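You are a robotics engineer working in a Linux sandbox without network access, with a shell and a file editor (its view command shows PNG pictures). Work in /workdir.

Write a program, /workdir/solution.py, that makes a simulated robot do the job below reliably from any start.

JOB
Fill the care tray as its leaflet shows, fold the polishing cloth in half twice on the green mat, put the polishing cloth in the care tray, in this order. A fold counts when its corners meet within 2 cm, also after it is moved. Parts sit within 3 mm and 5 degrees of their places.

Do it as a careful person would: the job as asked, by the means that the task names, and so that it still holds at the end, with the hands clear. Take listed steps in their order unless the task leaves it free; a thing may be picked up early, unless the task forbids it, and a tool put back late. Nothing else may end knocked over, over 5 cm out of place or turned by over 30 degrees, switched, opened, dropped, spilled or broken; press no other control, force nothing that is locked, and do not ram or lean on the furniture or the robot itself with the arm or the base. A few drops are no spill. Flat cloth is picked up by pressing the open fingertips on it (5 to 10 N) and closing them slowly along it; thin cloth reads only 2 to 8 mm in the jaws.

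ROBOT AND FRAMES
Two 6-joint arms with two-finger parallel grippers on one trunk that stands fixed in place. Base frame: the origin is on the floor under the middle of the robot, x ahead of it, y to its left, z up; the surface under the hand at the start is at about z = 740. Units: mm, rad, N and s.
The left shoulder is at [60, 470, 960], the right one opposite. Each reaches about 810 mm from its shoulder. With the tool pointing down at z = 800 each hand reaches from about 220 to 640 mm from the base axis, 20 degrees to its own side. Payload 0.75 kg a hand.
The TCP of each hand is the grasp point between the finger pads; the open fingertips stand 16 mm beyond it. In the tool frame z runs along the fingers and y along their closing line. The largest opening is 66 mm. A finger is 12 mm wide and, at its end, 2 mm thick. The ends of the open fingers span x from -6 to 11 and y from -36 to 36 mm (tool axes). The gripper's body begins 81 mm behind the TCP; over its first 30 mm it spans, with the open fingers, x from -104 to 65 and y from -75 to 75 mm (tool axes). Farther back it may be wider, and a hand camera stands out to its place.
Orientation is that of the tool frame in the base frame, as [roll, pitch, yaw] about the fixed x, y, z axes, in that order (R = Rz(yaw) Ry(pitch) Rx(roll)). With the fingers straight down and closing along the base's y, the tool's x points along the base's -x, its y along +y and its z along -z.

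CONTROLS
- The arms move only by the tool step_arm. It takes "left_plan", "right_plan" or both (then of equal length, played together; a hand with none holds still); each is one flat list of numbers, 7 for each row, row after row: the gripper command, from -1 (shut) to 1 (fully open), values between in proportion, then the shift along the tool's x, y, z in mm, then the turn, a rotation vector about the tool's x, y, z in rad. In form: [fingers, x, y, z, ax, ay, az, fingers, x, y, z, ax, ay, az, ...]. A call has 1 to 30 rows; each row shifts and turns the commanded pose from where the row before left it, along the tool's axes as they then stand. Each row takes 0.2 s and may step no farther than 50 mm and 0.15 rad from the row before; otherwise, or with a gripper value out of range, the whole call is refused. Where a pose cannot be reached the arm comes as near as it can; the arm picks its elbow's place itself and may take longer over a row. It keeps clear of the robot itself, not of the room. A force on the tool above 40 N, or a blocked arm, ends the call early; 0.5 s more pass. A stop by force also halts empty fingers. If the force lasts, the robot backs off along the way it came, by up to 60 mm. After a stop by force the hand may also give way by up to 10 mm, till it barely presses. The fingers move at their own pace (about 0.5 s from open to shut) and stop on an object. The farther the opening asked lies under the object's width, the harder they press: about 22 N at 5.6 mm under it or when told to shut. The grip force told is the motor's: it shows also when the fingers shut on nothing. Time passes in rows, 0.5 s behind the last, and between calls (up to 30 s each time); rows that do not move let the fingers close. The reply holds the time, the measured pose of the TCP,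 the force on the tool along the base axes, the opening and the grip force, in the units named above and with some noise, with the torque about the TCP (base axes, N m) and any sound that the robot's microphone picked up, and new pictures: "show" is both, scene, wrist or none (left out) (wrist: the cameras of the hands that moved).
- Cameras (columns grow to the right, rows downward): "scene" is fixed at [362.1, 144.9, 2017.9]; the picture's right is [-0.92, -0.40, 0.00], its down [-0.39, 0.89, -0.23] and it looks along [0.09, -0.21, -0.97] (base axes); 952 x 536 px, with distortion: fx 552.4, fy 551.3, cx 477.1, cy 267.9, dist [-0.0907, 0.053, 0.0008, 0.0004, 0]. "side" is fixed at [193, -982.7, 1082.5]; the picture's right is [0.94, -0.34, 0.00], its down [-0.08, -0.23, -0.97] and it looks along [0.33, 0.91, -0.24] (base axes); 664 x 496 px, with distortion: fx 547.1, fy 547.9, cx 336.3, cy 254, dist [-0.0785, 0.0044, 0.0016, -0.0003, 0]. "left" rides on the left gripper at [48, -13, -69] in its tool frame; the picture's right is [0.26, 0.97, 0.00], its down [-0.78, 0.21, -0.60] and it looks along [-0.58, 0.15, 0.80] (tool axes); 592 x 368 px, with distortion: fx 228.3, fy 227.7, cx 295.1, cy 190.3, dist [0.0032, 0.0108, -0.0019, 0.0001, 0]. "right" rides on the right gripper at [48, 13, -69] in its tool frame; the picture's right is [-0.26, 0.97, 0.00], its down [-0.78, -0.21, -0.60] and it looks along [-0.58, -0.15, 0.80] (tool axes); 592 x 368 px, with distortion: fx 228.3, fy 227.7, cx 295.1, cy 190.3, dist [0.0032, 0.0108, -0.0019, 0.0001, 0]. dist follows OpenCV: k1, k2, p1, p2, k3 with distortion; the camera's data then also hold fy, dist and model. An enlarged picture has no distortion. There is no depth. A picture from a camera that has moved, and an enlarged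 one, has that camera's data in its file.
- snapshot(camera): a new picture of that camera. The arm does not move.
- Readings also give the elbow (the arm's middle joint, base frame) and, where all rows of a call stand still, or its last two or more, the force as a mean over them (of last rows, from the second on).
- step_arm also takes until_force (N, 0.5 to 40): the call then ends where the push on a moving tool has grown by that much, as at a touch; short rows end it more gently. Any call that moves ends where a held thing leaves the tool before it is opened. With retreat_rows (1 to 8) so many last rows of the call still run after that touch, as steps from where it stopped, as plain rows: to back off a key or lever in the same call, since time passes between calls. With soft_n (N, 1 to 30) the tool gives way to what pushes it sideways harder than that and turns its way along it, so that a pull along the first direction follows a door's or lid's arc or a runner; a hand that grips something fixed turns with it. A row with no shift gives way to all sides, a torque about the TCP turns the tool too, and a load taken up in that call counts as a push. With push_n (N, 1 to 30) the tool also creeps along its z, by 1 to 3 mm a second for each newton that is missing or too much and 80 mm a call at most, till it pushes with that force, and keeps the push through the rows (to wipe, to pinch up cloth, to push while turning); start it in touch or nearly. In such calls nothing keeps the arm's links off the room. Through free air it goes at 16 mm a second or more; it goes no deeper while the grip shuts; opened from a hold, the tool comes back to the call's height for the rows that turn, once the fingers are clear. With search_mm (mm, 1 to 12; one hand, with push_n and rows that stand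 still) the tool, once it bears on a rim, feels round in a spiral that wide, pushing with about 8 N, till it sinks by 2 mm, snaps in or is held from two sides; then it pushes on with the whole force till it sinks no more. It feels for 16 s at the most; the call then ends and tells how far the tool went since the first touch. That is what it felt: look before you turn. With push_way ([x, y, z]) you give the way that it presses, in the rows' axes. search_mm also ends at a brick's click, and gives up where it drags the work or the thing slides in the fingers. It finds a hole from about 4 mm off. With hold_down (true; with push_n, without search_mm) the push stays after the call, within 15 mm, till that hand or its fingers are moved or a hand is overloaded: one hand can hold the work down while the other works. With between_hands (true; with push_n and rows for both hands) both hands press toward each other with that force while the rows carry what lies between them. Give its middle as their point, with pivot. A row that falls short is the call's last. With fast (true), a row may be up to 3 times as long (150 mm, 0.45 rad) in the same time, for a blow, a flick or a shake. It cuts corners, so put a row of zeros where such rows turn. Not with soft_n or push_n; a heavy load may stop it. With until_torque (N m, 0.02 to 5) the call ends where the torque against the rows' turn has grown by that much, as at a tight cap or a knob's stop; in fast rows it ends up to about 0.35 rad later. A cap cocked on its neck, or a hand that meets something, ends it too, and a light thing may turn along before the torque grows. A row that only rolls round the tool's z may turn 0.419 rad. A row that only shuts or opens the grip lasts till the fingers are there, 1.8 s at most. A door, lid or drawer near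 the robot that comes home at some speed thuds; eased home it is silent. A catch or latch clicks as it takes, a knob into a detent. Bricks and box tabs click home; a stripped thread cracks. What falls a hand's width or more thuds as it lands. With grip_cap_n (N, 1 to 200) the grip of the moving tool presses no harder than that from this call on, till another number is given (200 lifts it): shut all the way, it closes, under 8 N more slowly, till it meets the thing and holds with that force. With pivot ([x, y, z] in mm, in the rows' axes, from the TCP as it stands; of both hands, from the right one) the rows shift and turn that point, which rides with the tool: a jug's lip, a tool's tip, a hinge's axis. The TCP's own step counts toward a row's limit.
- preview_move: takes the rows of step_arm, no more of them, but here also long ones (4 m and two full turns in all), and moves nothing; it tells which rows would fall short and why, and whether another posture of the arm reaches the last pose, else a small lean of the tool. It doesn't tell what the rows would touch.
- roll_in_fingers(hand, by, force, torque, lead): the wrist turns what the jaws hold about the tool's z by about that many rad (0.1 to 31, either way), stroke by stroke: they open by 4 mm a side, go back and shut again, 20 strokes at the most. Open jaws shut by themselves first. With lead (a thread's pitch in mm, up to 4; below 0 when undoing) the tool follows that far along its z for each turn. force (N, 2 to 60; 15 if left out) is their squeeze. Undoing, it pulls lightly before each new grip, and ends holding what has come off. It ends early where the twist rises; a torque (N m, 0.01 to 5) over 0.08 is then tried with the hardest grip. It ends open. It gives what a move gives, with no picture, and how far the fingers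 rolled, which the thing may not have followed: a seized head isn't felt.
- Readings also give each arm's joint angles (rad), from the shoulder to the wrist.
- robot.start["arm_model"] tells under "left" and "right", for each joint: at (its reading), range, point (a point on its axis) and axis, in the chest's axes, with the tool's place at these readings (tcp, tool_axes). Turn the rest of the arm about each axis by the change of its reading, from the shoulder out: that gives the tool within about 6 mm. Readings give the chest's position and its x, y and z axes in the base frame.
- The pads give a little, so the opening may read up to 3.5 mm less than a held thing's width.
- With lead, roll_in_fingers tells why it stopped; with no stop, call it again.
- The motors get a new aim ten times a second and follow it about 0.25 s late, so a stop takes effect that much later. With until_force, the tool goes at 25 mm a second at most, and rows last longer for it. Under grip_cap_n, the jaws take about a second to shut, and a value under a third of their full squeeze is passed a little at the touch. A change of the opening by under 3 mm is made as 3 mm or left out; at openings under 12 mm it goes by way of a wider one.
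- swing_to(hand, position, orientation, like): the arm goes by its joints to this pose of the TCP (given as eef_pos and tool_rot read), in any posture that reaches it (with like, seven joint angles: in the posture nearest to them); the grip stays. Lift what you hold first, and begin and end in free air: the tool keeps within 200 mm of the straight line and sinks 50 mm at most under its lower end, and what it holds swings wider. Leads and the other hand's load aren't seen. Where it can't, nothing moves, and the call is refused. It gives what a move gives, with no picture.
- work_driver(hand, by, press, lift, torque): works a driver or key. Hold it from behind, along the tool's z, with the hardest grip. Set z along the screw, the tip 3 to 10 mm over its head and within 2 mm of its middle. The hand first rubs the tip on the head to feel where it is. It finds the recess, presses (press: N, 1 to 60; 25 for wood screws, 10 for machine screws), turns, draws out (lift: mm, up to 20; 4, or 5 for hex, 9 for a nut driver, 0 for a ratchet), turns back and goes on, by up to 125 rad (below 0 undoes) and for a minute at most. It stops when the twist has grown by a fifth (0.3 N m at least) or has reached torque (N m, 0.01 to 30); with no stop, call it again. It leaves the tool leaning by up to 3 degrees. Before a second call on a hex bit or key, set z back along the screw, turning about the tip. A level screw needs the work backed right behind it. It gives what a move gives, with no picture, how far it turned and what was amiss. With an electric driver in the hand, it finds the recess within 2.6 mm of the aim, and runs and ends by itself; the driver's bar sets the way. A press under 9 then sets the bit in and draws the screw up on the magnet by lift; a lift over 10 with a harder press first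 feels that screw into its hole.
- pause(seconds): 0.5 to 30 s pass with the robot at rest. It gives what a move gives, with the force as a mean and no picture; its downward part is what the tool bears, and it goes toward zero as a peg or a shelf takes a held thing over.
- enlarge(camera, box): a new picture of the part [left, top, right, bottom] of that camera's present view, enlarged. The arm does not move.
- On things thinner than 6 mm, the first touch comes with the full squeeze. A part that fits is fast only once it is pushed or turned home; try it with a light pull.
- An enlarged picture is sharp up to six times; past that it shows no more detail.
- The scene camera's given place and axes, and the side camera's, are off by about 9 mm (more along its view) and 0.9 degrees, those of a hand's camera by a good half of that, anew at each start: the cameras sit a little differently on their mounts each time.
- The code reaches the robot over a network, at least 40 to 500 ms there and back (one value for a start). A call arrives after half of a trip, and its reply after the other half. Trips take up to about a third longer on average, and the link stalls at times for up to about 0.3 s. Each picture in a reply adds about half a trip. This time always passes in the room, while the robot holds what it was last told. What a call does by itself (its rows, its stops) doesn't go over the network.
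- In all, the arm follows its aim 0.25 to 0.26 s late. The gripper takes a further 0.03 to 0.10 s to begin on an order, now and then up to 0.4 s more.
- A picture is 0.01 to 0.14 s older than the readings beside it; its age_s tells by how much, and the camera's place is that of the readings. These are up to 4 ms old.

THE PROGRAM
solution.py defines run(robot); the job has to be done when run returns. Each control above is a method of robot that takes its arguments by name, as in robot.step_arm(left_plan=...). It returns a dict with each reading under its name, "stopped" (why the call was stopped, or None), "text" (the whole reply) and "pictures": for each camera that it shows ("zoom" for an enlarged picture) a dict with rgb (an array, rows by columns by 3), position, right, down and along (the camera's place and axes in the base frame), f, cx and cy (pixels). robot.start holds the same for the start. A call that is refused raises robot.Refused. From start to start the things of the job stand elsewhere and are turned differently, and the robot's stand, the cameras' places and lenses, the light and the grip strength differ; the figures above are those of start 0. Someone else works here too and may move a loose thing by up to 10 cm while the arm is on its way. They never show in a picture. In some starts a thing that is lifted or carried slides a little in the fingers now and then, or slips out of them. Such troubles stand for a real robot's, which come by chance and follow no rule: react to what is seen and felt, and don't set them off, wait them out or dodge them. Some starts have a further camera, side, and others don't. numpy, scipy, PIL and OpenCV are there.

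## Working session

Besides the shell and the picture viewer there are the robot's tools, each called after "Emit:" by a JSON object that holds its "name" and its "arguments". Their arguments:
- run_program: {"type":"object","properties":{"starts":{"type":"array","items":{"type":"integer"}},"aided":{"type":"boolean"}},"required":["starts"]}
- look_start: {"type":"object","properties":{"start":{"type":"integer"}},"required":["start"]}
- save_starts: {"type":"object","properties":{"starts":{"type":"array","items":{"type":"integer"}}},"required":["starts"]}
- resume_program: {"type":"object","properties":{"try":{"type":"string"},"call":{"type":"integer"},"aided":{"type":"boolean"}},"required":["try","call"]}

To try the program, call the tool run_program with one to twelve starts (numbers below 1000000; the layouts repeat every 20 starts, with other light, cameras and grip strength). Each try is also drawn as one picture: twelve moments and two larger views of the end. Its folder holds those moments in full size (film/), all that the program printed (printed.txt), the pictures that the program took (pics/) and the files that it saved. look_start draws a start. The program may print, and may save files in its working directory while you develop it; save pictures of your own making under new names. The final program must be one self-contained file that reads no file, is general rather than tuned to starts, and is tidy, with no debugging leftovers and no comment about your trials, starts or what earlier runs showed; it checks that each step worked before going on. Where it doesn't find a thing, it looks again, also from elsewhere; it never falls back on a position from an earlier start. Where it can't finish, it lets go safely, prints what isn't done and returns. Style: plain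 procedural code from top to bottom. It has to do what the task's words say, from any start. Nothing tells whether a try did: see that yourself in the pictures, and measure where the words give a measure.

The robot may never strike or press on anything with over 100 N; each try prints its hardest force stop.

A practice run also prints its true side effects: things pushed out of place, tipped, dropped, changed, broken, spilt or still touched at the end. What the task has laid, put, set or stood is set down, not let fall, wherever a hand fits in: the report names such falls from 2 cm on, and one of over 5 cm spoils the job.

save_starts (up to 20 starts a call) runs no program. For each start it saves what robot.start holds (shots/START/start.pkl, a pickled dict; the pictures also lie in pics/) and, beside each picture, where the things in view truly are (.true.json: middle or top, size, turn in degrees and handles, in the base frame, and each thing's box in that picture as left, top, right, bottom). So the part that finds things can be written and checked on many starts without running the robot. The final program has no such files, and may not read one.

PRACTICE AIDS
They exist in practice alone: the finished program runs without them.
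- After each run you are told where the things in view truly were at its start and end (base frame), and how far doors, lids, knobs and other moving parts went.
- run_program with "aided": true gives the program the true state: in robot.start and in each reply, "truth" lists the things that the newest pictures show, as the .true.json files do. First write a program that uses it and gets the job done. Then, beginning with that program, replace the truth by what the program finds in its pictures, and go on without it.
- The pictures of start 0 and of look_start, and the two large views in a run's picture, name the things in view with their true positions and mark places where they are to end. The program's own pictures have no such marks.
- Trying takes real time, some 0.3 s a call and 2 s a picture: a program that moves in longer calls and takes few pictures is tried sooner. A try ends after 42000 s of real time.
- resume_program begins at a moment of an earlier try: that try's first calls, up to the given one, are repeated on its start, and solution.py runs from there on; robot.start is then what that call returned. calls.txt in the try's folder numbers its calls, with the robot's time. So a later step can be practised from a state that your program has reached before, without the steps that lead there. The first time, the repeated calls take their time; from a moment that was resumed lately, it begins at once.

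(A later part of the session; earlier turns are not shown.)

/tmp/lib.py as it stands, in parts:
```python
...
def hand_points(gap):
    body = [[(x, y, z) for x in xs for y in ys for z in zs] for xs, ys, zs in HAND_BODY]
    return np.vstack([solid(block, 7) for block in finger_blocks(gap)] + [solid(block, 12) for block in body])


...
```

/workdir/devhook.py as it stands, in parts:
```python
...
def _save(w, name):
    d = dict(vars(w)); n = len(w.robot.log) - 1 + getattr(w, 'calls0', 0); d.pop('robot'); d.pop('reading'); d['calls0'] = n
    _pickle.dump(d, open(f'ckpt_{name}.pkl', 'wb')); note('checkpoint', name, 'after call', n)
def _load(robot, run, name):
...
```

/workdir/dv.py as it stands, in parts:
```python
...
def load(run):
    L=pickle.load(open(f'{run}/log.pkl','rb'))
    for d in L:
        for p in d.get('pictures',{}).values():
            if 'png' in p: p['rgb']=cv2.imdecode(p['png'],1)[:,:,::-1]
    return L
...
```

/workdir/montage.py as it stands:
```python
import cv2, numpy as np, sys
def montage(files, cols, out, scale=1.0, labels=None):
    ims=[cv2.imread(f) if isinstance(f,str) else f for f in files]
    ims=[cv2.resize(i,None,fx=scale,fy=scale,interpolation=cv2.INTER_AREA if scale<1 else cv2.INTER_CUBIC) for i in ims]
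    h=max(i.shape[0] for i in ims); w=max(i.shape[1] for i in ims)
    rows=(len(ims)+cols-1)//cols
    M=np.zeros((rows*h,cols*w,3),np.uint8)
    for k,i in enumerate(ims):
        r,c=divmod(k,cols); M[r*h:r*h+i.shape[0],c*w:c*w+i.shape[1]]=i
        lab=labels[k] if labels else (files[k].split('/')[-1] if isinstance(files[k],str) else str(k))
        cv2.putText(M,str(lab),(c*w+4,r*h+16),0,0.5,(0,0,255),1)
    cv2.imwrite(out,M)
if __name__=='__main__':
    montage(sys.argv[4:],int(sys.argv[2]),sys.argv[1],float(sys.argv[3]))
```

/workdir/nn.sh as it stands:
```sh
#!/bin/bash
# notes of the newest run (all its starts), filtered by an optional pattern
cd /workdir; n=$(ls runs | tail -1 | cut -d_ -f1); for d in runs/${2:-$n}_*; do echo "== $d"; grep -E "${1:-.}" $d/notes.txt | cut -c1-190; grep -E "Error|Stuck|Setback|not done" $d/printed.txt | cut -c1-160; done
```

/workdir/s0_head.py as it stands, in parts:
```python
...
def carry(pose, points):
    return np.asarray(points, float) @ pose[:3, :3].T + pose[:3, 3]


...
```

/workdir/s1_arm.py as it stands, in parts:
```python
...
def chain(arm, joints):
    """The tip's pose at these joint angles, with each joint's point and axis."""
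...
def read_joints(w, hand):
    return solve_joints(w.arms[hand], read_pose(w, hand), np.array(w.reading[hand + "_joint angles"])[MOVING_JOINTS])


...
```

Emit:
{"name": "run_program", "arguments": {"starts": [0,1,5,7,8,15], "aided": true}}

```text
start 0: the program ran to its end; ended at 153 s after 71 calls; force stops 0; side effects: none; picture: runs/063_start0/film.png
truly, at the start (base frame, mm): polish tin middle [408.0, 77.0, 759.0], turned 51.0 degrees; oil bottle middle [417.0, 250.0, 784.0], turned 156.0 degrees; wax brush middle [477.0, 109.0, 781.0], turned 90.0 degrees; beech touch up pen middle [550.0, 120.0, 792.0], turned -90.0 degrees; white touch up pen middle [550.0, 200.0, 792.0], turned -90.0 degrees; beech filler stick middle [453.0, 163.0, 770.0], turned -41.0 degrees; white filler stick middle [630.0, 123.0, 770.0], turned 21.0 degrees; polishing cloth middle [532.0, -113.0, 744.0], its own corners [[380.0, 14.0, 743.0], [398.0, -263.0, 743.0], [683.0, -231.0, 743.0], [668.0, 24.0, 743.0]], 94% lying open; green mat top [520.0, -115.0, 742.0], turned -90.0 degrees; care tray top [576.0, -420.0, 744.0], turned -90.0 degrees; care tray middle [520.0, -420.0, 755.0], turned -90.0 degrees; small drawer box middle [620.0, 480.0, 762.0], turned -90.0 degrees
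truly, at the end (base frame, mm): polish tin middle [408.0, 77.0, 759.0], turned 51.0 degrees; oil bottle middle [417.0, 250.0, 784.0], turned 156.0 degrees; wax brush middle [477.0, 109.0, 781.0], turned 90.0 degrees; beech touch up pen middle [550.0, 120.0, 792.0], turned -90.0 degrees; white touch up pen middle [550.0, 200.0, 792.0], turned -90.0 degrees; beech filler stick middle [453.0, 163.0, 770.0], turned -41.0 degrees; white filler stick middle [630.0, 123.0, 770.0], turned 21.0 degrees; polishing cloth middle [437.0, -95.0, 743.0], its own corners [[504.0, 50.0, 743.0], [504.0, -238.0, 743.0], [503.0, -239.0, 745.0], [505.0, 50.0, 745.0]], 53% lying open; green mat top [520.0, -115.0, 742.0], turned -90.0 degrees; care tray top [576.0, -420.0, 744.0], turned -90.0 degrees; riser side middle [415.0, -730.0, 780.0], turned 90.0 degrees; riser divider middle [485.0, -730.0, 780.0], turned 90.0 degrees; care tray middle [520.0, -420.0, 755.0], turned -90.0 degrees; riser side middle [555.0, -730.0, 780.0], turned 90.0 degrees
Traceback (most recent call last):
  File "solution.py", line 1735, in run
    try: _run(lg)
         ~~~~^^^^
  File "solution.py", line 1706, in run
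    fold_second(w); _save(w, 'fold2')
    ~~~~~~~~~~~^^^
  File "solution.py", line 1658, in fold_second
    raise Stuck("the folded cloth is out of reach")
<run_path>.Stuck: the folded cloth is out of reach
cpu 4.0

start 1: the program ran to its end; ended at 266 s after 122 calls; force stops 0; side effects: none; picture: runs/063_start1/film.png
truly, at the start (base frame, mm): polish tin middle [390.0, 226.0, 758.0], turned -56.0 degrees; oil bottle middle [627.0, 172.0, 784.0], turned 140.0 degrees; wax brush middle [643.0, 236.0, 781.0], turned -105.0 degrees; beech touch up pen middle [500.0, 170.0, 792.0], turned -90.0 degrees; white touch up pen middle [500.0, 250.0, 792.0], turned -90.0 degrees; beech filler stick middle [301.0, 187.0, 770.0], turned 121.0 degrees; white filler stick middle [412.0, 150.0, 770.0], turned -106.0 degrees; polishing cloth middle [482.0, -29.0, 744.0], its own corners [[330.0, 98.0, 743.0], [348.0, -179.0, 743.0], [633.0, -147.0, 743.0], [618.0, 108.0, 743.0]], 94% lying open; green mat top [470.0, -65.0, 742.0], turned -90.0 degrees; care tray top [526.0, -370.0, 744.0], turned -90.0 degrees; small drawer box middle [570.0, 530.0, 762.0], turned -90.0 degrees
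truly, at the end (base frame, mm): polish tin middle [390.0, 226.0, 758.0], turned -56.0 degrees; oil bottle middle [627.0, 172.0, 784.0], turned 140.0 degrees; wax brush middle [643.0, 236.0, 781.0], turned -105.0 degrees; beech touch up pen middle [500.0, 170.0, 792.0], turned -90.0 degrees; white touch up pen middle [500.0, 250.0, 792.0], turned -90.0 degrees; beech filler stick middle [301.0, 187.0, 770.0], turned 121.0 degrees; white filler stick middle [412.0, 150.0, 770.0], turned -106.0 degrees; polishing cloth middle [523.0, -347.0, 755.0], its own corners [[595.0, -430.0, 750.0], [466.0, -248.0, 754.0], [584.0, -425.0, 745.0], [583.0, -456.0, 748.0]], 33% lying open; green mat top [470.0, -65.0, 742.0], turned -90.0 degrees; care tray top [526.0, -370.0, 744.0], turned -90.0 degrees; riser side middle [365.0, -680.0, 780.0], turned 90.0 degrees; riser divider middle [435.0, -680.0, 780.0], turned 90.0 degrees; riser side middle [505.0, -680.0, 780.0], turned 90.0 degrees; care tray middle [470.0, -370.0, 755.0], turned -90.0 degrees; small drawer box middle [570.0, 530.0, 762.0], turned -90.0 degrees
cpu 5.4

start 5: the program ran to its end; ended at 159 s after 79 calls; force stops 1, the hardest at 46 N; side effects: ck cloth is still touched; picture: runs/063_start5/film.png
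truly, at the start (base frame, mm): polish tin middle [612.0, 318.0, 758.0], turned -7.0 degrees; oil bottle middle [294.0, 393.0, 784.0], turned -30.0 degrees; wax brush middle [376.0, 255.0, 781.0], turned -67.0 degrees; beech touch up pen middle [450.0, 220.0, 792.0], turned -90.0 degrees; white touch up pen middle [450.0, 300.0, 792.0], turned -90.0 degrees; beech filler stick middle [528.0, 281.0, 770.0], turned -44.0 degrees; white filler stick middle [427.0, 367.0, 770.0], turned -178.0 degrees; polishing cloth middle [425.0, -5.0, 744.0], its own corners [[283.0, 133.0, 743.0], [280.0, -144.0, 743.0], [566.0, -134.0, 743.0], [571.0, 122.0, 743.0]], 93% lying open; green mat top [420.0, -15.0, 742.0], turned -90.0 degrees; care tray top [476.0, -320.0, 744.0], turned -90.0 degrees; care tray middle [420.0, -320.0, 755.0], turned -90.0 degrees
truly, at the end (base frame, mm): polish tin middle [612.0, 318.0, 758.0], turned -7.0 degrees; oil bottle middle [294.0, 393.0, 784.0], turned -30.0 degrees; wax brush middle [376.0, 255.0, 781.0], turned -67.0 degrees; beech touch up pen middle [450.0, 220.0, 792.0], turned -90.0 degrees; white touch up pen middle [450.0, 300.0, 792.0], turned -90.0 degrees; beech filler stick middle [528.0, 281.0, 770.0], turned -44.0 degrees; white filler stick middle [427.0, 367.0, 770.0], turned -178.0 degrees; polishing cloth middle [352.0, 29.0, 745.0], its own corners [[411.0, 168.0, 743.0], [412.0, -121.0, 744.0], [424.0, -108.0, 745.0], [411.0, 179.0, 742.0]], 49% lying open; green mat top [420.0, -15.0, 742.0], turned -90.0 degrees; care tray top [476.0, -320.0, 744.0], turned -90.0 degrees; care tray middle [420.0, -320.0, 755.0], turned -90.0 degrees
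Traceback (most recent call last):
  File "solution.py", line 1735, in run
    try: _run(lg)
         ~~~~^^^^
  File "solution.py", line 1706, in run
    fold_second(w); _save(w, 'fold2')
    ~~~~~~~~~~~^^^
  File "solution.py", line 1660, in fold_second
    scoop(w, hand, poses[0], inward, 2)
    ~~~~~^^^^^^^^^^^^^^^^^^^^^^^^^^^^^^
  File "solution.py", line 1558, in scoop
    rock(w, hand, inward, [(JOG[-1], floor, floor + thick)] * 3 + [(gap, floor + up, floor + thick) for gap, up in sweep + sweep[-1:]], force)
    ~~~~^^^^^^^^^^^^^^^^^^^^^^^^^^^^^^^^^^^^^^^^^^^^^^^^^^^^^^^^^^^^^^^^^^^^^^^^^^^^^^^^^^^^^^^^^^^^^^^^^^^^^^^^^^^^^^^^^^^^^^^^^^^^^^^^^^^^^^
  File "solution.py", line 1534, in rock
    play(w, {hand: track}, {hand: [gap for gap, _, _ in steps]}, **pressing(w, hand, force))
    ~~~~^^^^^^^^^^^^^^^^^^^^^^^^^^^^^^^^^^^^^^^^^^^^^^^^^^^^^^^^^^^^^^^^^^^^^^^^^^^^^^^^^^^^
  File "solution.py", line 319, in play
    raise Setback(stopped)
<run_path>.Setback: stopped in row 15 (left hand): the force on the tool passed its limit at 46 N (the readings are from after the stop); the commanded pose is now the measured one
cpu 3.8

start 7: the program ran to its end; ended at 305 s after 125 calls; force stops 0; side effects: none; picture: runs/063_start7/film.png
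truly, at the start (base frame, mm): polish tin middle [297.0, 352.0, 758.0], turned -122.0 degrees; oil bottle middle [494.0, 353.0, 784.0], turned -66.0 degrees; wax brush middle [673.0, 273.0, 781.0], turned -173.0 degrees; beech touch up pen middle [450.0, 270.0, 792.0], turned -90.0 degrees; white touch up pen middle [450.0, 350.0, 792.0], turned -90.0 degrees; beech filler stick middle [375.0, 408.0, 770.0], turned 78.0 degrees; white filler stick middle [295.0, 229.0, 770.0], turned 102.0 degrees; polishing cloth middle [425.0, 51.0, 744.0], its own corners [[266.0, 169.0, 743.0], [299.0, -106.0, 743.0], [582.0, -58.0, 743.0], [553.0, 196.0, 743.0]], 94% lying open; green mat top [420.0, 35.0, 742.0], turned -90.0 degrees; care tray top [476.0, -270.0, 744.0], turned -90.0 degrees; care tray middle [420.0, -270.0, 755.0], turned -90.0 degrees
truly, at the end (base frame, mm): polish tin middle [297.0, 352.0, 758.0], turned -122.0 degrees; oil bottle middle [494.0, 353.0, 784.0], turned -66.0 degrees; wax brush middle [673.0, 273.0, 781.0], turned -173.0 degrees; beech touch up pen middle [450.0, 270.0, 792.0], turned -90.0 degrees; white touch up pen middle [450.0, 350.0, 792.0], turned -90.0 degrees; beech filler stick middle [375.0, 408.0, 770.0], turned 78.0 degrees; white filler stick middle [295.0, 229.0, 770.0], turned 102.0 degrees; polishing cloth middle [476.0, -272.0, 749.0], its own corners [[542.0, -329.0, 755.0], [529.0, -340.0, 745.0], [553.0, -330.0, 745.0], [542.0, -347.0, 751.0]], 27% lying open; green mat top [420.0, 35.0, 742.0], turned -90.0 degrees; care tray top [476.0, -270.0, 744.0], turned -90.0 degrees; riser side middle [315.0, -580.0, 780.0], turned 90.0 degrees; riser divider middle [385.0, -580.0, 780.0], turned 90.0 degrees; riser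 side middle [455.0, -580.0, 780.0], turned 90.0 degrees; small drawer box middle [520.0, 630.0, 762.0], turned -90.0 degrees; care tray middle [420.0, -270.0, 755.0], turned -90.0 degrees; riser back middle [615.0, -660.0, 780.0], turned -90.0 degrees
cpu 5.5

start 8: the program ran to its end; ended at 278 s after 120 calls; force stops 0; side effects: none; picture: runs/063_start8/film.png
truly, at the start (base frame, mm): polish tin middle [384.0, 371.0, 758.0], turned 94.0 degrees; oil bottle middle [541.0, 319.0, 784.0], turned -16.0 degrees; wax brush middle [461.0, 475.0, 781.0], turned 172.0 degrees; beech touch up pen middle [500.0, 320.0, 792.0], turned -90.0 degrees; white touch up pen middle [500.0, 400.0, 792.0], turned -90.0 degrees; beech filler stick middle [667.0, 292.0, 770.0], turned 77.0 degrees; white filler stick middle [645.0, 460.0, 770.0], turned -85.0 degrees; polishing cloth middle [481.0, 89.0, 744.0], its own corners [[327.0, 214.0, 743.0], [349.0, -63.0, 743.0], [634.0, -27.0, 743.0], [615.0, 228.0, 743.0]], 94% lying open; green mat top [470.0, 85.0, 742.0], turned -90.0 degrees; care tray top [526.0, -220.0, 744.0], turned -90.0 degrees; care tray middle [470.0, -220.0, 755.0], turned -90.0 degrees
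truly, at the end (base frame, mm): polish tin middle [384.0, 371.0, 758.0], turned 94.0 degrees; oil bottle middle [541.0, 319.0, 784.0], turned -16.0 degrees; wax brush middle [461.0, 475.0, 781.0], turned 172.0 degrees; beech touch up pen middle [500.0, 320.0, 792.0], turned -90.0 degrees; white touch up pen middle [500.0, 400.0, 792.0], turned -90.0 degrees; beech filler stick middle [667.0, 292.0, 770.0], turned 77.0 degrees; white filler stick middle [645.0, 460.0, 770.0], turned -85.0 degrees; polishing cloth middle [522.0, -222.0, 749.0], its own corners [[597.0, -281.0, 751.0], [587.0, -279.0, 745.0], [588.0, -283.0, 746.0], [595.0, -285.0, 749.0]], 26% lying open; green mat top [470.0, 85.0, 742.0], turned -90.0 degrees; care tray top [526.0, -220.0, 744.0], turned -90.0 degrees; riser side middle [365.0, -530.0, 780.0], turned 90.0 degrees; riser divider middle [435.0, -530.0, 780.0], turned 90.0 degrees; riser side middle [505.0, -530.0, 780.0], turned 90.0 degrees; small drawer box middle [570.0, 680.0, 762.0], turned -90.0 degrees
cpu 5.5

start 15: the program ran to its end; ended at 267 s after 121 calls; force stops 0; side effects: none; picture: runs/063_start15/film.png
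truly, at the start (base frame, mm): polish tin middle [390.0, 294.0, 758.0], turned 108.0 degrees; oil bottle middle [647.0, 421.0, 784.0], turned -108.0 degrees; wax brush middle [400.0, 411.0, 781.0], turned 1.0 degrees; beech touch up pen middle [550.0, 270.0, 792.0], turned -90.0 degrees; white touch up pen middle [550.0, 350.0, 792.0], turned -90.0 degrees; beech filler stick middle [559.0, 443.0, 770.0], turned -35.0 degrees; white filler stick middle [465.0, 431.0, 770.0], turned -3.0 degrees; polishing cloth middle [518.0, 74.0, 744.0], its own corners [[364.0, 198.0, 743.0], [387.0, -79.0, 743.0], [671.0, -41.0, 743.0], [651.0, 214.0, 743.0]], 94% lying open; green mat top [520.0, 35.0, 742.0], turned -90.0 degrees; care tray top [576.0, -270.0, 744.0], turned -90.0 degrees; care tray middle [520.0, -270.0, 755.0], turned -90.0 degrees
truly, at the end (base frame, mm): polish tin middle [390.0, 294.0, 758.0], turned 108.0 degrees; oil bottle middle [647.0, 421.0, 784.0], turned -108.0 degrees; wax brush middle [400.0, 411.0, 781.0], turned 1.0 degrees; beech touch up pen middle [550.0, 270.0, 792.0], turned -90.0 degrees; white touch up pen middle [550.0, 350.0, 792.0], turned -90.0 degrees; beech filler stick middle [559.0, 443.0, 770.0], turned -35.0 degrees; white filler stick middle [465.0, 431.0, 770.0], turned -3.0 degrees; polishing cloth middle [581.0, -271.0, 749.0], its own corners [[649.0, -334.0, 754.0], [646.0, -341.0, 745.0], [645.0, -342.0, 746.0], [648.0, -339.0, 751.0]], 26% lying open; green mat top [520.0, 35.0, 742.0], turned -90.0 degrees; care tray top [576.0, -270.0, 744.0], turned -90.0 degrees; riser side middle [415.0, -580.0, 780.0], turned 90.0 degrees; riser divider middle [485.0, -580.0, 780.0], turned 90.0 degrees; riser side middle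 [555.0, -580.0, 780.0], turned 90.0 degrees; small drawer box middle [620.0, 630.0, 762.0], turned -90.0 degrees
cpu 5.3
```

```bash
cd /workdir && ./nn.sh 'FOLD|swept|SETB|!!|weak|peek|BAY|fold 2|carry|failed'
```

```text
== runs/063_start0
   !! 59 stopped in row 12 (right hand): the held thing left the tool; the commanded pose is now the measured one
   weak 2.8 2.4
FOLD1 gaps 2 2 [-1, 0, -2] [1, 1, -2] top 747.0
    raise Stuck("the folded cloth is out of reach")
<run_path>.Stuck: the folded cloth is out of reach
== runs/063_start1
FOLD1 gaps 2 4 [-1, -1, -1] [0, -3, -2] top 746.0
fold 2: left lean 15.0 length 290
   !! 79 stopped in row 15 (left hand): the held thing left the tool; the commanded pose is now the measured one
   swept [22.9 35.7] [0.3 1.6] 3.2
   weak 6.6 5.3
   peek 3.6 10
FOLD2 worst 25 from FR: NR [-1, -5, -1] NL [-8, -12, 4] FL [-1, -25, 0] top 760.0
carry: 0.5 lean -0.0
   !! 103 stopped in row 15 (right hand): the held thing left the tool; the commanded pose is now the measured one
   swept [25.4 37.8] [1.2 3.1] 5.5
   peek 3.0 32
BAY worst 239 from FR: NR [-118, 177, 9] NL [11, -5, 5] FL [-1, -31, 3] top 792.0
== runs/063_start15
   weak 2.8 5.1
FOLD1 gaps 1 2 [-1, 0, -1] [1, -1, -2] top 747.0
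fold 2: left lean 0.0 length 288
   swept [20.5 35.4] [0.3 2. ] 14.8
   peek 5.2 33
FOLD2 worst 12 from FR: NR [2, -1, -2] NL [-1, 4, 8] FL [-1, -2, 5] top 761.0
carry: 0.5 lean 8.0
   !! 102 stopped in row 15 (right hand): the held thing left the tool; the commanded pose is now the measured one
   swept [22.5 35.8] [0.5 2.8] 2.5
   peek 9.5 33
BAY worst 12 from FR: NR [1, 1, -1] NL [4, 8, 8] FL [3, 3, 5] top 771.0
== runs/063_start5
FOLD1 gaps 5 10 [-5, 2, -1] [-9, -4, -2] top 779.0
fold 2: left lean 0.0 length 287
   !! 79 stopped in row 15 (left hand): the force on the tool passed its limit at 46 N (the readings are from after the
    raise Setback(stopped)
<run_path>.Setback: stopped in row 15 (left hand): the force on the tool passed its limit at 46 N (the readings are from after the stop); the commanded pose is 
== runs/063_start7
   weak 2.5 7.4
FOLD1 gaps 5 7 [-5, -1, -1] [-7, -1, -2] top 772.0
fold 2: left lean -0.0 length 286
   !! 82 stopped in row 15 (left hand): the held thing left the tool; the commanded pose is now the measured one
   swept [24.9 38. ] [0.2 1.5] 5.9
   peek 3.6 31
FOLD2 worst 24 from FR: NR [-15, -13, 0] NL [-17, 2, 15] FL [-13, -19, 7] top 771.0
carry: 0.5 lean -0.0
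   swept [24.3 37.8] [0.1 2.7] 15.3
   weak 4.5 7.6
   peek 3.9 31
BAY worst 26 from FR: NR [-24, -10, 0] NL [-11, 1, 10] FL [-11, -17, 6] top 763.0
== runs/063_start8
   !! 56 stopped in row 12 (left hand): the held thing left the tool; the commanded pose is now the measured one
   !! 61 stopped in row 12 (right hand): the held thing left the tool; the commanded pose is now the measured one
FOLD1 gaps 2 2 [-1, 0, -2] [-2, -1, -1] top 748.0
fold 2: left lean 0.0 length 286
   swept [25.4 39.6] [-0.1  1.3] 13.9
   peek 4.3 29
FOLD2 worst 10 from FR: NR [-2, -2, -1] NL [4, 3, 5] FL [2, -5, 3] top 760.0
carry: 0.5 lean 22.0
   !! 101 stopped in row 15 (right hand): the held thing left the tool; the commanded pose is now the measured one
   swept [21.4 34.2] [2.1 4.3] 0.8
   peek 3.7 10
BAY worst 12 from FR: NR [-1, 4, -1] NL [9, 2, 5] FL [7, -2, 3] top 763.0
```

```bash
cd /workdir && grep -h checkpoint runs/063_*/notes.txt | tr '\n' ';' | sed 's/checkpoint //g; s/ after call//g'; cat > d19.py <<'EOF'
import pickle,cv2,numpy as np,sys,glob
from montage import montage
exec(open('s0_head.py').read())
def proj(pose,f,c,P):
    l=(P-pose[:3,3])@pose[:3,:3]; return l[...,:2]/l[...,2:]*f+c
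ims=[]
for d in [d for a in sys.argv[1:] for d in sorted(glob.glob(f'runs/{a}*/peeks.pkl'))]:
    for edge,inward,pose,f,c,rgb,hid,cast in pickle.load(open(d,'rb')):
        im=rgb[:,:,::-1].copy()
        for a in range(0,51,10):
            for b in range(-10,61,10):
                p=proj(pose,f,c,edge+inward*a+np.array([b,0,0.])); cv2.circle(im,tuple(int(x) for x in p),4 if (a%30 or b%30) else 8,(0,0,255) if a else (255,0,0),-1)
        im=cv2.resize(im,None,fx=.5,fy=.5,interpolation=cv2.INTER_AREA); cv2.putText(im,d[5:16],(5,175),0,.5,(255,255,255)); ims.append(im)
montage(ims,4,'v/a.png')
EOF
python3 d19.py 063 060; python3 - <<'EOF'
import pickle,cv2,numpy as np
from montage import montage
ims=[]
for s,a in ((5,0),(7,0),(7,1),(1,1)):
    L=pickle.load(open(f'/workdir/runs/063_start{s}/log.pkl','rb'))
    Z=[(i,r) for i,(n,kw,r) in enumerate(L) if n=='enlarge' and kw['camera']=='scene' and L[i-1][0]=='snapshot' and i>60]
    im=cv2.imdecode(Z[a][1]['pictures']['zoom']['png'],1); ims.append(cv2.resize(im[:,160:-160],None,fx=.5,fy=.5,interpolation=cv2.INTER_AREA))
montage(ims,4,'/workdir/v/b.png')
L=pickle.load(open('/workdir/runs/063_start5/log.pkl','rb'))
for n,kw,r in L[-3:]: print(r['time_s'],r['left_eef_pos'],r['left_force'],r['left_wrist_torque'],r['left_finger_gap'],r['left_finger_force'])
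print(L[-1][2]['text'][:700]); print(np.array(L[-1][1]['left_plan']).reshape(-1,7).round(3)[4:])
EOF
```

```text
survey 48;fold1 67;survey 50;fold1 70;fold2 93;survey 50;fold1 69;fold2 93;survey 50;fold1 70;survey 50;fold1 73;fold2 95;survey 50;fold1 68;fold2 90;151.3 [355.7, 143.7, 760.3] [-0.5, 0.5, 2.1] [-0.23, -0.02, 0.02] 49.4 0.1
154.8 [357.2, 148.3, 757.8] [-4.5, 10.0, 8.6] [-0.08, 0.06, -0.09] 37.0 9.6
158.5 [358.1, 150.7, 758.9] [0.1, 1.4, 4.5] [-0.02, 0.04, -0.01] 22.9 0.7
time_s: 158.5
left_eef_pos: [358.1, 150.7, 758.9]
left_tool_rot: [-3.077, -0.028, 3.14]
left_force: [0.1, 1.4, 4.5]
left_wrist_torque: [-0.02, 0.04, -0.01]
left_finger_gap: 22.9
left_finger_force: 0.7
left_joint angles: [0.791, 0.609, 0.0, 1.752, 0.096, 0.754, 0.719]
left_elbow: [215.0, 313.0, 1172.0]
right_eef_pos: [299.5, -113.3, 785.4]
right_tool_rot: [-2.351, 0.275, -1.279]
right_force: [-0.1, 0.5, 0.4]
right_wrist_torque: [-0.02, 0.06, -0.01]
right_finger_gap: 22.1
right_finger_force: 0.1
right_joint angles: [1.182, 0.476, 0.0, 2.285, -2.18, 0.555, 1.522]
right_elbow: [131.9, -294.1, 1199.0]
left joints allow a turn about the tool's z of: [3.665, -2.269]
chest position: [-0.1, -0.1, 960
[[ 6.100e-02  0.000e+00  0.000e+00  0.000e+00  0.000e+00 -0.000e+00
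  -0.000e+00]
 [ 6.100e-02  2.080e-01 -8.850e-01  1.000e+00 -5.100e-02  2.000e-03
   0.000e+00]
 [ 6.100e-02  0.000e+00  0.000e+00 -0.000e+00  0.000e+00 -0.000e+00
   0.000e+00]
 [ 6.100e-02  0.000e+00  0.000e+00  0.000e+00  0.000e+00 -0.000e+00
   0.000e+00]
 [-4.200e-02 -3.200e-02 -1.640e+00  5.800e-02  4.000e-03 -0.000e+00
   0.000e+00]
 [-1.450e-01 -3.900e-02 -1.617e+00  5.900e-02  5.000e-03 -0.000e+00
   0.000e+00]
 [-2.480e-01 -5.400e-02 -1.580e+00  5.500e-02  7.000e-03 -0.000e+00
  -0.000e+00]
 [-3.520e-01 -5.700e-02 -1.542e+00  7.200e-02  9.000e-03 -0.000e+00
   0.000e+00]
 [-4.550e-01 -7.200e-02 -1.472e+00  8.300e-02  1.200e-02 -0.000e+00
   0.000e+00]
 [-5.580e-01 -9.800e-02 -1.351e+00  9.700e-02  1.800e-02 -1.000e-03
  -0.000e+00]
 [-5.580e-01 -0.000e+00 -0.000e+00  0.000e+00  0.000e+00  0.000e+00
   0.000e+00]]
```

View /workdir/v/a.png

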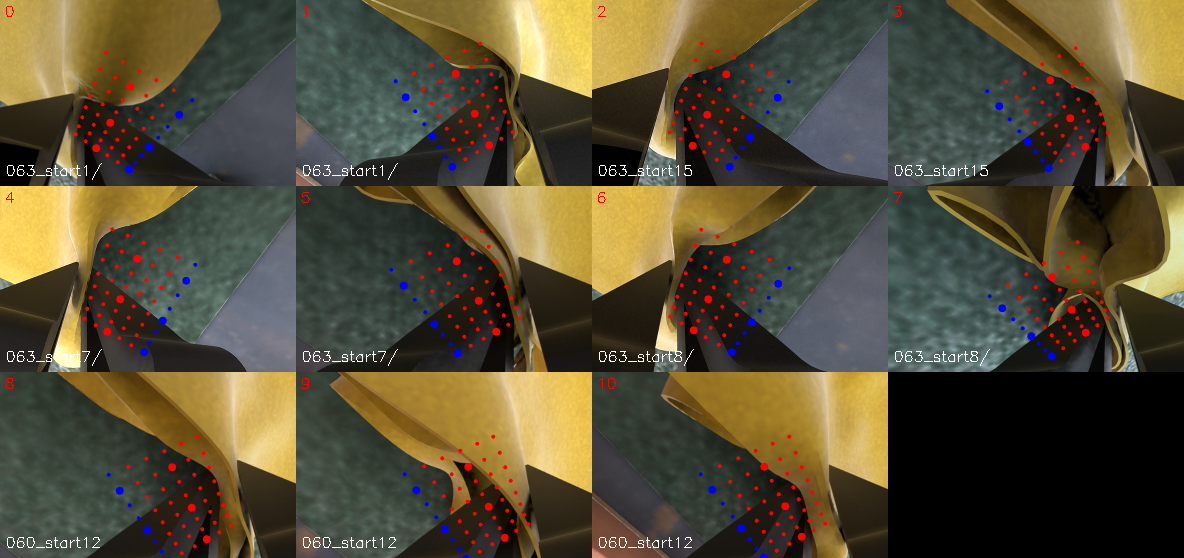

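View /workdir/v/b.png

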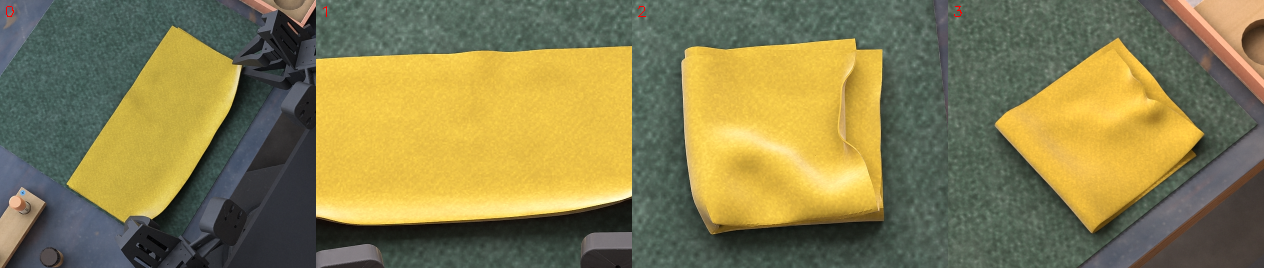

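```bash
cd /workdir && python3 - <<'EOF'
import pickle,cv2,numpy as np
np.set_printoptions(precision=2,suppress=True,linewidth=200)
for s in (5,):
    L=pickle.load(open(f'/workdir/runs/063_start{s}/log.pkl','rb'))
    for i,(n,kw,r) in enumerate(L):
        if i>=65 and 'left_eef_pos' in r: print(i,n,[k[0]+str(len(v)//7) for k,v in kw.items() if 'plan' in k],r['time_s'],r['left_eef_pos'],r['right_eef_pos'],np.array(r['right_joint angles'])[[4,5,6]],np.array(r['left_joint angles'])[[4,5,6]],(r['stopped'] or '')[:60])
    for i in (70,71,72): print(L[i][2]['text'].split('chest')[-1][-300:]); print([l for l in L[i][2]['text'].split('\n') if 'short' in l or 'reach' in l])
EOF
grep -E "fold 1|hang|HANG|shut" runs/063_start{5,7,8,15,1,0}/notes.txt | grep -E "fold 1|HANG"| cut -c6-
```

```text
65 step_arm ['l13', 'r13'] 131.6 [420.2, 135.7, 914.0] [424.5, -112.2, 909.2] [ 0.3   1.05 -1.06] [ 0.28  1.01 -1.08] 
67 step_arm ['l22', 'r22'] 136.0 [292.9, 146.7, 783.8] [299.3, -103.5, 788.4] [-2.06  0.5   1.4 ] [-1.96  0.5   1.31] 
68 step_arm ['l2', 'r2'] 136.8 [292.3, 146.3, 783.6] [299.1, -104.4, 786.8] [-2.08  0.53  1.44] [-1.96  0.5   1.32] 
69 step_arm ['l4', 'r4'] 139.2 [297.9, 159.1, 778.8] [299.4, -102.5, 788.6] [-2.1   0.54  1.44] [-1.97  0.5   1.33] 
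70 step_arm ['l13', 'r13'] 140.5 [297.7, 160.4, 782.7] [299.4, -112.4, 784.6] [-2.17  0.55  1.52] [-1.92  0.5   1.28] 
71 step_arm ['l21'] 141.3 [297.4, 160.9, 782.7] [299.4, -112.5, 784.6] [-2.17  0.55  1.52] [-1.92  0.5   1.28] 
72 step_arm ['r22'] 142.1 [297.4, 160.9, 782.8] [299.4, -112.6, 784.7] [-2.17  0.55  1.52] [-1.92  0.5   1.28] 
75 step_arm ['l22'] 147.5 [359.6, 137.0, 787.9] [299.3, -113.0, 784.9] [-2.17  0.55  1.52] [-0.01  0.87  0.83] 
76 step_arm ['l8'] 149.7 [356.5, 143.0, 766.0] [299.3, -113.1, 785.1] [-2.17  0.55  1.52] [-0.02  0.84  0.84] 
77 step_arm ['l7'] 151.3 [355.7, 143.7, 760.3] [299.5, -112.9, 785.6] [-2.18  0.55  1.52] [-0.02  0.84  0.84] stopped in row 5 (left hand): the force on the tool changed 
78 step_arm ['l12'] 154.8 [357.2, 148.3, 757.8] [299.5, -113.1, 785.5] [-2.18  0.56  1.52] [0.11 0.72 0.71] 
79 step_arm ['l15'] 158.5 [358.1, 150.7, 758.9] [299.5, -113.3, 785.4] [-2.18  0.56  1.52] [0.1  0.75 0.72] stopped in row 15 (left hand): the force on the tool passed 
 axes: [[1.0, 0.0, 0.0], [0.0, 1.0, 0.0], [0.0, 0.0, 1.0]]
["right hand out of reach, approached as far as the arm can: row 1 (row 1: the arm would meet the robot's body; short by 3.0 mm and 0.0 rad)"]
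 axes: [[1.0, 0.0, 0.0], [0.0, 1.0, 0.0], [0.0, 0.0, 1.0]]
["left hand out of reach, approached as far as the arm can: row 1 (row 1: the arm would meet the robot's body; short by 12.0 mm and 0.035 rad)"]
 axes: [[1.0, 0.0, 0.0], [0.0, 1.0, 0.0], [0.0, 0.0, 1.0]]
["right hand out of reach, approached as far as the arm can: row 1 (row 1: the arm would meet the robot's body; short by 18.0 mm and 0.017 rad)"]
063_start5/notes.txt:fold 1: shift 30 leans [16, 16, 20, 20] half 127.0
063_start5/notes.txt:   HANG near, far [133, 133, 134, 132]
063_start7/notes.txt:fold 1: shift 10 leans [16, 16, 20, 20] half 127.2
063_start7/notes.txt:   HANG near, far [133, 131, 135, 133]
063_start8/notes.txt:fold 1: shift 20 leans [16, 8, 20, 20] half 127.0
063_start8/notes.txt:   HANG near, far [133, 132, 133, 131]
063_start15/notes.txt:fold 1: shift 20 leans [16, 12, 24, 20] half 127.0
063_start15/notes.txt:   HANG near, far [133, 132, 134, 132]
063_start1/notes.txt:fold 1: shift 20 leans [20, 20, 16, 12] half 127.4
063_start1/notes.txt:   HANG near, far [133, 133, 135, 133]
063_start0/notes.txt:fold 1: shift 20 leans [28, 20, 16, 8] half 126.7
063_start0/notes.txt:   HANG near, far [135, 132, 135, 133]
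```

```bash
cd /workdir; for s in 1 7 8 15; do echo "== $s"; sed -n '/FOLD1/,$p' runs/063_start$s/notes.txt | grep -E "cloth|jog|unpin|shut|skid|laid|pat|over" | cut -c1-110; done; python3 - <<'EOF'
import pickle,glob
for d in sorted(glob.glob('/workdir/runs/0[3-6]*/log.pkl')):
    L=pickle.load(open(d,'rb')); o=[(i,l[-90:]) for i,(n,kw,r) in enumerate(L) for l in r.get('text','').split('\n') if 'out of reach' in l]
    if o: print(d[14:-8],len(o),o[0])
EOF
```

```text
== 1
   jog thick 1.4 [ 3.  38.1] [0.  3.4] 0.4
   unpinned [23.2 35.3] [0.2 3.5] 7.8
   shut 4.0 11
   skid [-2.  2.  2.]
   laid [-0. -1.  2.] 3.6
   before pat worst 25 from FR: NR [-1, -5, -1] NL [-8, -12, 4] FL [-1, -25, 0] top 760.0
   pat [-9.  8. 55.]
   cloth [[-159, 15], [-151, -133], [-20, -137], [-14, 15]] area 219
   jog thick 3.1 [ 8.4 43.3] [0.  5.4] -0.2
   unpinned [27.6 39.2] [1.1 5.7] 4.8
   shut 4.0 32
   over 2.6
   before pat worst 239 from FR: NR [-118, 177, 9] NL [11, -5, 5] FL [-1, -31, 3] top 792.0
   pat [-3.  1. 10.]
   cloth [[0, -187], [-11, -380], [114, -391], [116, -209]] area 252
== 7
   jog thick 1.5 [ 3.3 38.9] [0.  3.7] 10.0
   unpinned [24.9 36.7] [0.5 3.7] 0.1
   shut 3.6 31
   skid [ 3.  5. -0.]
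   laid [-2.  1.  1.] 3.6
   before pat worst 24 from FR: NR [-15, -13, 0] NL [-17, 2, 16] FL [-13, -19, 7] top 787.0
   pat [-1.  3.  8.]
   cloth [[-135, -2], [-132, -126], [1, -137], [10, 11]] area 203
   jog thick 2.7 [ 6.4 41.5] [0.  5.5] 2.4
   unpinned [25.9 38.5] [0.5 5.2] 10.5
   shut 3.9 31
   over 3.9
   before pat worst 26 from FR: NR [-24, -10, 0] NL [-10, -1, 9] FL [-10, -17, 7] top 768.0
   pat [2. 0. 4.]
   cloth [[-17, -246], [-11, -377], [127, -384], [130, -240]] area 212
== 8
   jog thick 1.2 [ 5.2 40.3] [0.  3.8] 0.7
   unpinned [27.8 40.9] [0.1 3.7] 7.0
   shut 4.7 29
   skid [-0.  1.  0.]
   laid [ 2. -2.  1.] 4.3
   before pat worst 10 from FR: NR [-2, -2, -1] NL [4, 3, 5] FL [2, -5, 3] top 760.0
   pat [-2.  2. 10.]
   cloth [[-158, 16], [-158, -125], [-13, -125], [-16, 21]] area 213
   jog thick 1.9 [ 4.  38.3] [0.  4.9] -0.5
   unpinned [20.6 33. ] [-0.1  4.7] 11.0
   shut 4.0 10
   over 3.7
   before pat worst 11 from FR: NR [0, 4, -1] NL [9, 0, 4] FL [6, -4, 3] top 768.0
   pat [3. 0. 3.]
   cloth [[-28, -250], [-9, -387], [128, -367], [113, -226]] area 206
== 15
   jog thick 1.7 [-4.9 31.4] [0.  3.2] 9.0
   unpinned [25.9 40.1] [0.4 4.3] 8.3
   shut 5.2 33
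   skid [-0.  1. -0.]
   laid [0. 0. 3.] 5.2
   before pat worst 12 from FR: NR [2, -1, -2] NL [-1, 4, 8] FL [-1, -2, 5] top 761.0
   pat [-2.  2. 15.]
   cloth [[-157, 19], [-158, -122], [-15, -124], [-14, 17]] area 207
   jog thick 2.5 [ 6.3 42.1] [0.  5.6] 8.1
   unpinned [22.4 34.7] [0.5 5.3] 9.9
   shut 9.5 33
   over 9.5
   before pat worst 12 from FR: NR [1, 1, -1] NL [4, 8, 8] FL [3, 3, 5] top 771.0
   pat [-2.  0. 19.]
   cloth [[-14, -238], [-8, -377], [127, -374], [130, -236]] area 201
047_start1 3 (71, "e arm can: row 4 (row 4: the arm would meet the robot's body; short by 5.0 mm and 0.0 rad)")
047_start10 3 (69, " arm can: row 4 (row 4: the arm would meet the robot's body; short by 11.0 mm and 0.0 rad)")
053_start12 20 (1, 'he arm can: row 17 (row 17: the arm would meet the other arm; short by 4.0 mm and 0.0 rad)')
063_start1 4 (70, "e arm can: row 4 (row 4: the arm would meet the robot's body; short by 5.0 mm and 0.0 rad)")
063_start5 7 (67, "m can: row 18 (row 18: the arm would meet the robot's body; short by 6.0 mm and 0.017 rad)")
063_start7 7 (70, "arm can: row 18 (row 18: the arm would meet the robot's body; short by 6.0 mm and 0.0 rad)")
063_start8 2 (68, " arm can: row 4 (row 4: the arm would meet the robot's body; short by 11.0 mm and 0.0 rad)")
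```

```bash
cd /workdir && cat > d20.py <<'EOF'
import pickle,glob,numpy as np
np.set_printoptions(precision=2,suppress=True,linewidth=200)
src=''.join(open(f).read() for f in sorted(glob.glob('s[0-8]_*.py'))); exec(src)
note=lambda *a:None
for run in ('063_start5','063_start7','063_start1','063_start8','063_start15'):
    L=pickle.load(open(f'runs/{run}/log.pkl','rb'))
    w=SimpleNamespace(**pickle.load(open(f'runs/{run}/ckpt_fold1.pkl','rb')))
    for i,(n,kw,r) in enumerate(L):
        for l in r.get('text','').split('\n'):
            if 'out of reach' in l:
                hand=l.split()[0]; w.reading=r; j=read_joints(w,hand); pose,pts,ax=chain(w.arms[hand],j)
                P=carry(pose,hand_points(22)); k=P[:,0].argmin()
                print(run,i,hand,l.split('can: ')[1][:7],'tip',pose[:3,3].round(),'wrist',pts[4].round(),'elbow',pts[2].round(),'minx',P[k].round(),j)
EOF
python3 d20.py
```

```text
063_start5 67 left row 18  tip [303. 146. 771.] wrist [173. 204. 933.] elbow [ 128.  308. 1211.] minx [174. 151. 810.] [ 1.17  0.42  2.34 -1.96  0.5   1.32]
063_start5 68 left row 1 ( tip [303. 145. 771.] wrist [173. 204. 933.] elbow [ 128.  308. 1210.] minx [174. 151. 810.] [ 1.17  0.42  2.34 -1.96  0.5   1.32]
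063_start5 68 right row 1 ( tip [ 310. -102.  775.] wrist [ 175. -179.  924.] elbow [ 130. -292. 1199.] minx [175. -47. 862.] [ 1.19  0.48  2.25 -2.08  0.53  1.44]
063_start5 69 right row 1 ( tip [ 310. -100.  777.] wrist [ 175. -179.  925.] elbow [ 130. -292. 1199.] minx [173. -47. 862.] [ 1.2   0.48  2.25 -2.1   0.54  1.44]
063_start5 70 right row 1 ( tip [ 310. -110.  773.] wrist [ 175. -190.  920.] elbow [ 132. -293. 1199.] minx [174. -57. 859.] [ 1.18  0.48  2.28 -2.18  0.55  1.52]
063_start5 71 left row 1 ( tip [308. 161. 770.] wrist [176. 211. 933.] elbow [ 131.  312. 1212.] minx [179. 161. 809.] [ 1.15  0.41  2.36 -1.92  0.5   1.29]
063_start5 72 right row 1 ( tip [ 310. -110.  773.] wrist [ 175. -190.  920.] elbow [ 132. -293. 1199.] minx [174. -57. 859.] [ 1.18  0.48  2.28 -2.18  0.55  1.52]
063_start7 70 right row 18  tip [305. -61. 772.] wrist [ 172. -144.  920.] elbow [ 127. -275. 1186.] minx [168. -11. 858.] [ 1.24  0.54  2.12 -1.97  0.51  1.32]
063_start7 71 left row 1 ( tip [315. 159. 775.] wrist [175. 224. 925.] elbow [ 134.  310. 1210.] minx [177.  97. 852.] [ 1.13  0.42  2.4  -2.18  0.58  1.45]
063_start7 71 right row 1 ( tip [305. -61. 771.] wrist [ 172. -144.  920.] elbow [ 127. -275. 1186.] minx [168. -11. 857.] [ 1.24  0.54  2.12 -1.98  0.51  1.32]
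063_start7 73 left row 1 ( tip [315. 164. 771.] wrist [175. 228. 923.] elbow [ 136.  310. 1209.] minx [178. 101. 849.] [ 1.13  0.42  2.41 -2.19  0.59  1.47]
063_start7 73 right row 1 ( tip [309. -70. 767.] wrist [ 175. -147.  917.] elbow [ 130. -275. 1184.] minx [174. -16. 853.] [ 1.23  0.55  2.13 -1.97  0.52  1.32]
063_start7 74 left row 1 ( tip [315. 165. 771.] wrist [175. 228. 923.] elbow [ 136.  309. 1209.] minx [178. 101. 849.] [ 1.13  0.42  2.41 -2.19  0.58  1.47]
063_start7 75 right row 1 ( tip [309. -70. 767.] wrist [ 175. -148.  916.] elbow [ 129. -274. 1185.] minx [173. -16. 852.] [ 1.23  0.55  2.13 -1.97  0.52  1.32]
063_start1 70 left row 4 ( tip [309. 102. 774.] wrist [176. 169. 931.] elbow [ 128.  293. 1200.] minx [180. 105. 813.] [ 1.2   0.47  2.21 -1.9   0.5   1.34]
063_start1 71 left row 1 ( tip [308. 103. 775.] wrist [176. 170. 931.] elbow [ 128.  294. 1200.] minx [179. 106. 814.] [ 1.2   0.47  2.21 -1.89  0.5   1.34]
063_start1 72 right row 1 ( tip [ 311. -214.  780.] wrist [ 177. -233.  948.] elbow [ 127. -334. 1226.] minx [ 185. -191.  821.] [ 1.11  0.32  2.44 -1.67  0.54  1.13]
063_start1 90 left row 1 ( tip [ 371. -160.  800.] wrist [316. -75. 990.] elbow [ 188.  196. 1005.] minx [ 279. -102.  859.] [ 1.13  1.23  0.4  -0.1   1.03  1.27]
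063_start8 68 left row 4 ( tip [310. 247. 774.] wrist [171. 264. 938.] elbow [ 131.  337. 1226.] minx [182. 225. 810.] [ 1.08  0.32  2.54 -1.88  0.58  1.3 ]
063_start8 69 left row 1 ( tip [310. 248. 774.] wrist [171. 264. 938.] elbow [ 131.  337. 1226.] minx [182. 225. 810.] [ 1.08  0.32  2.54 -1.88  0.58  1.3 ]
```

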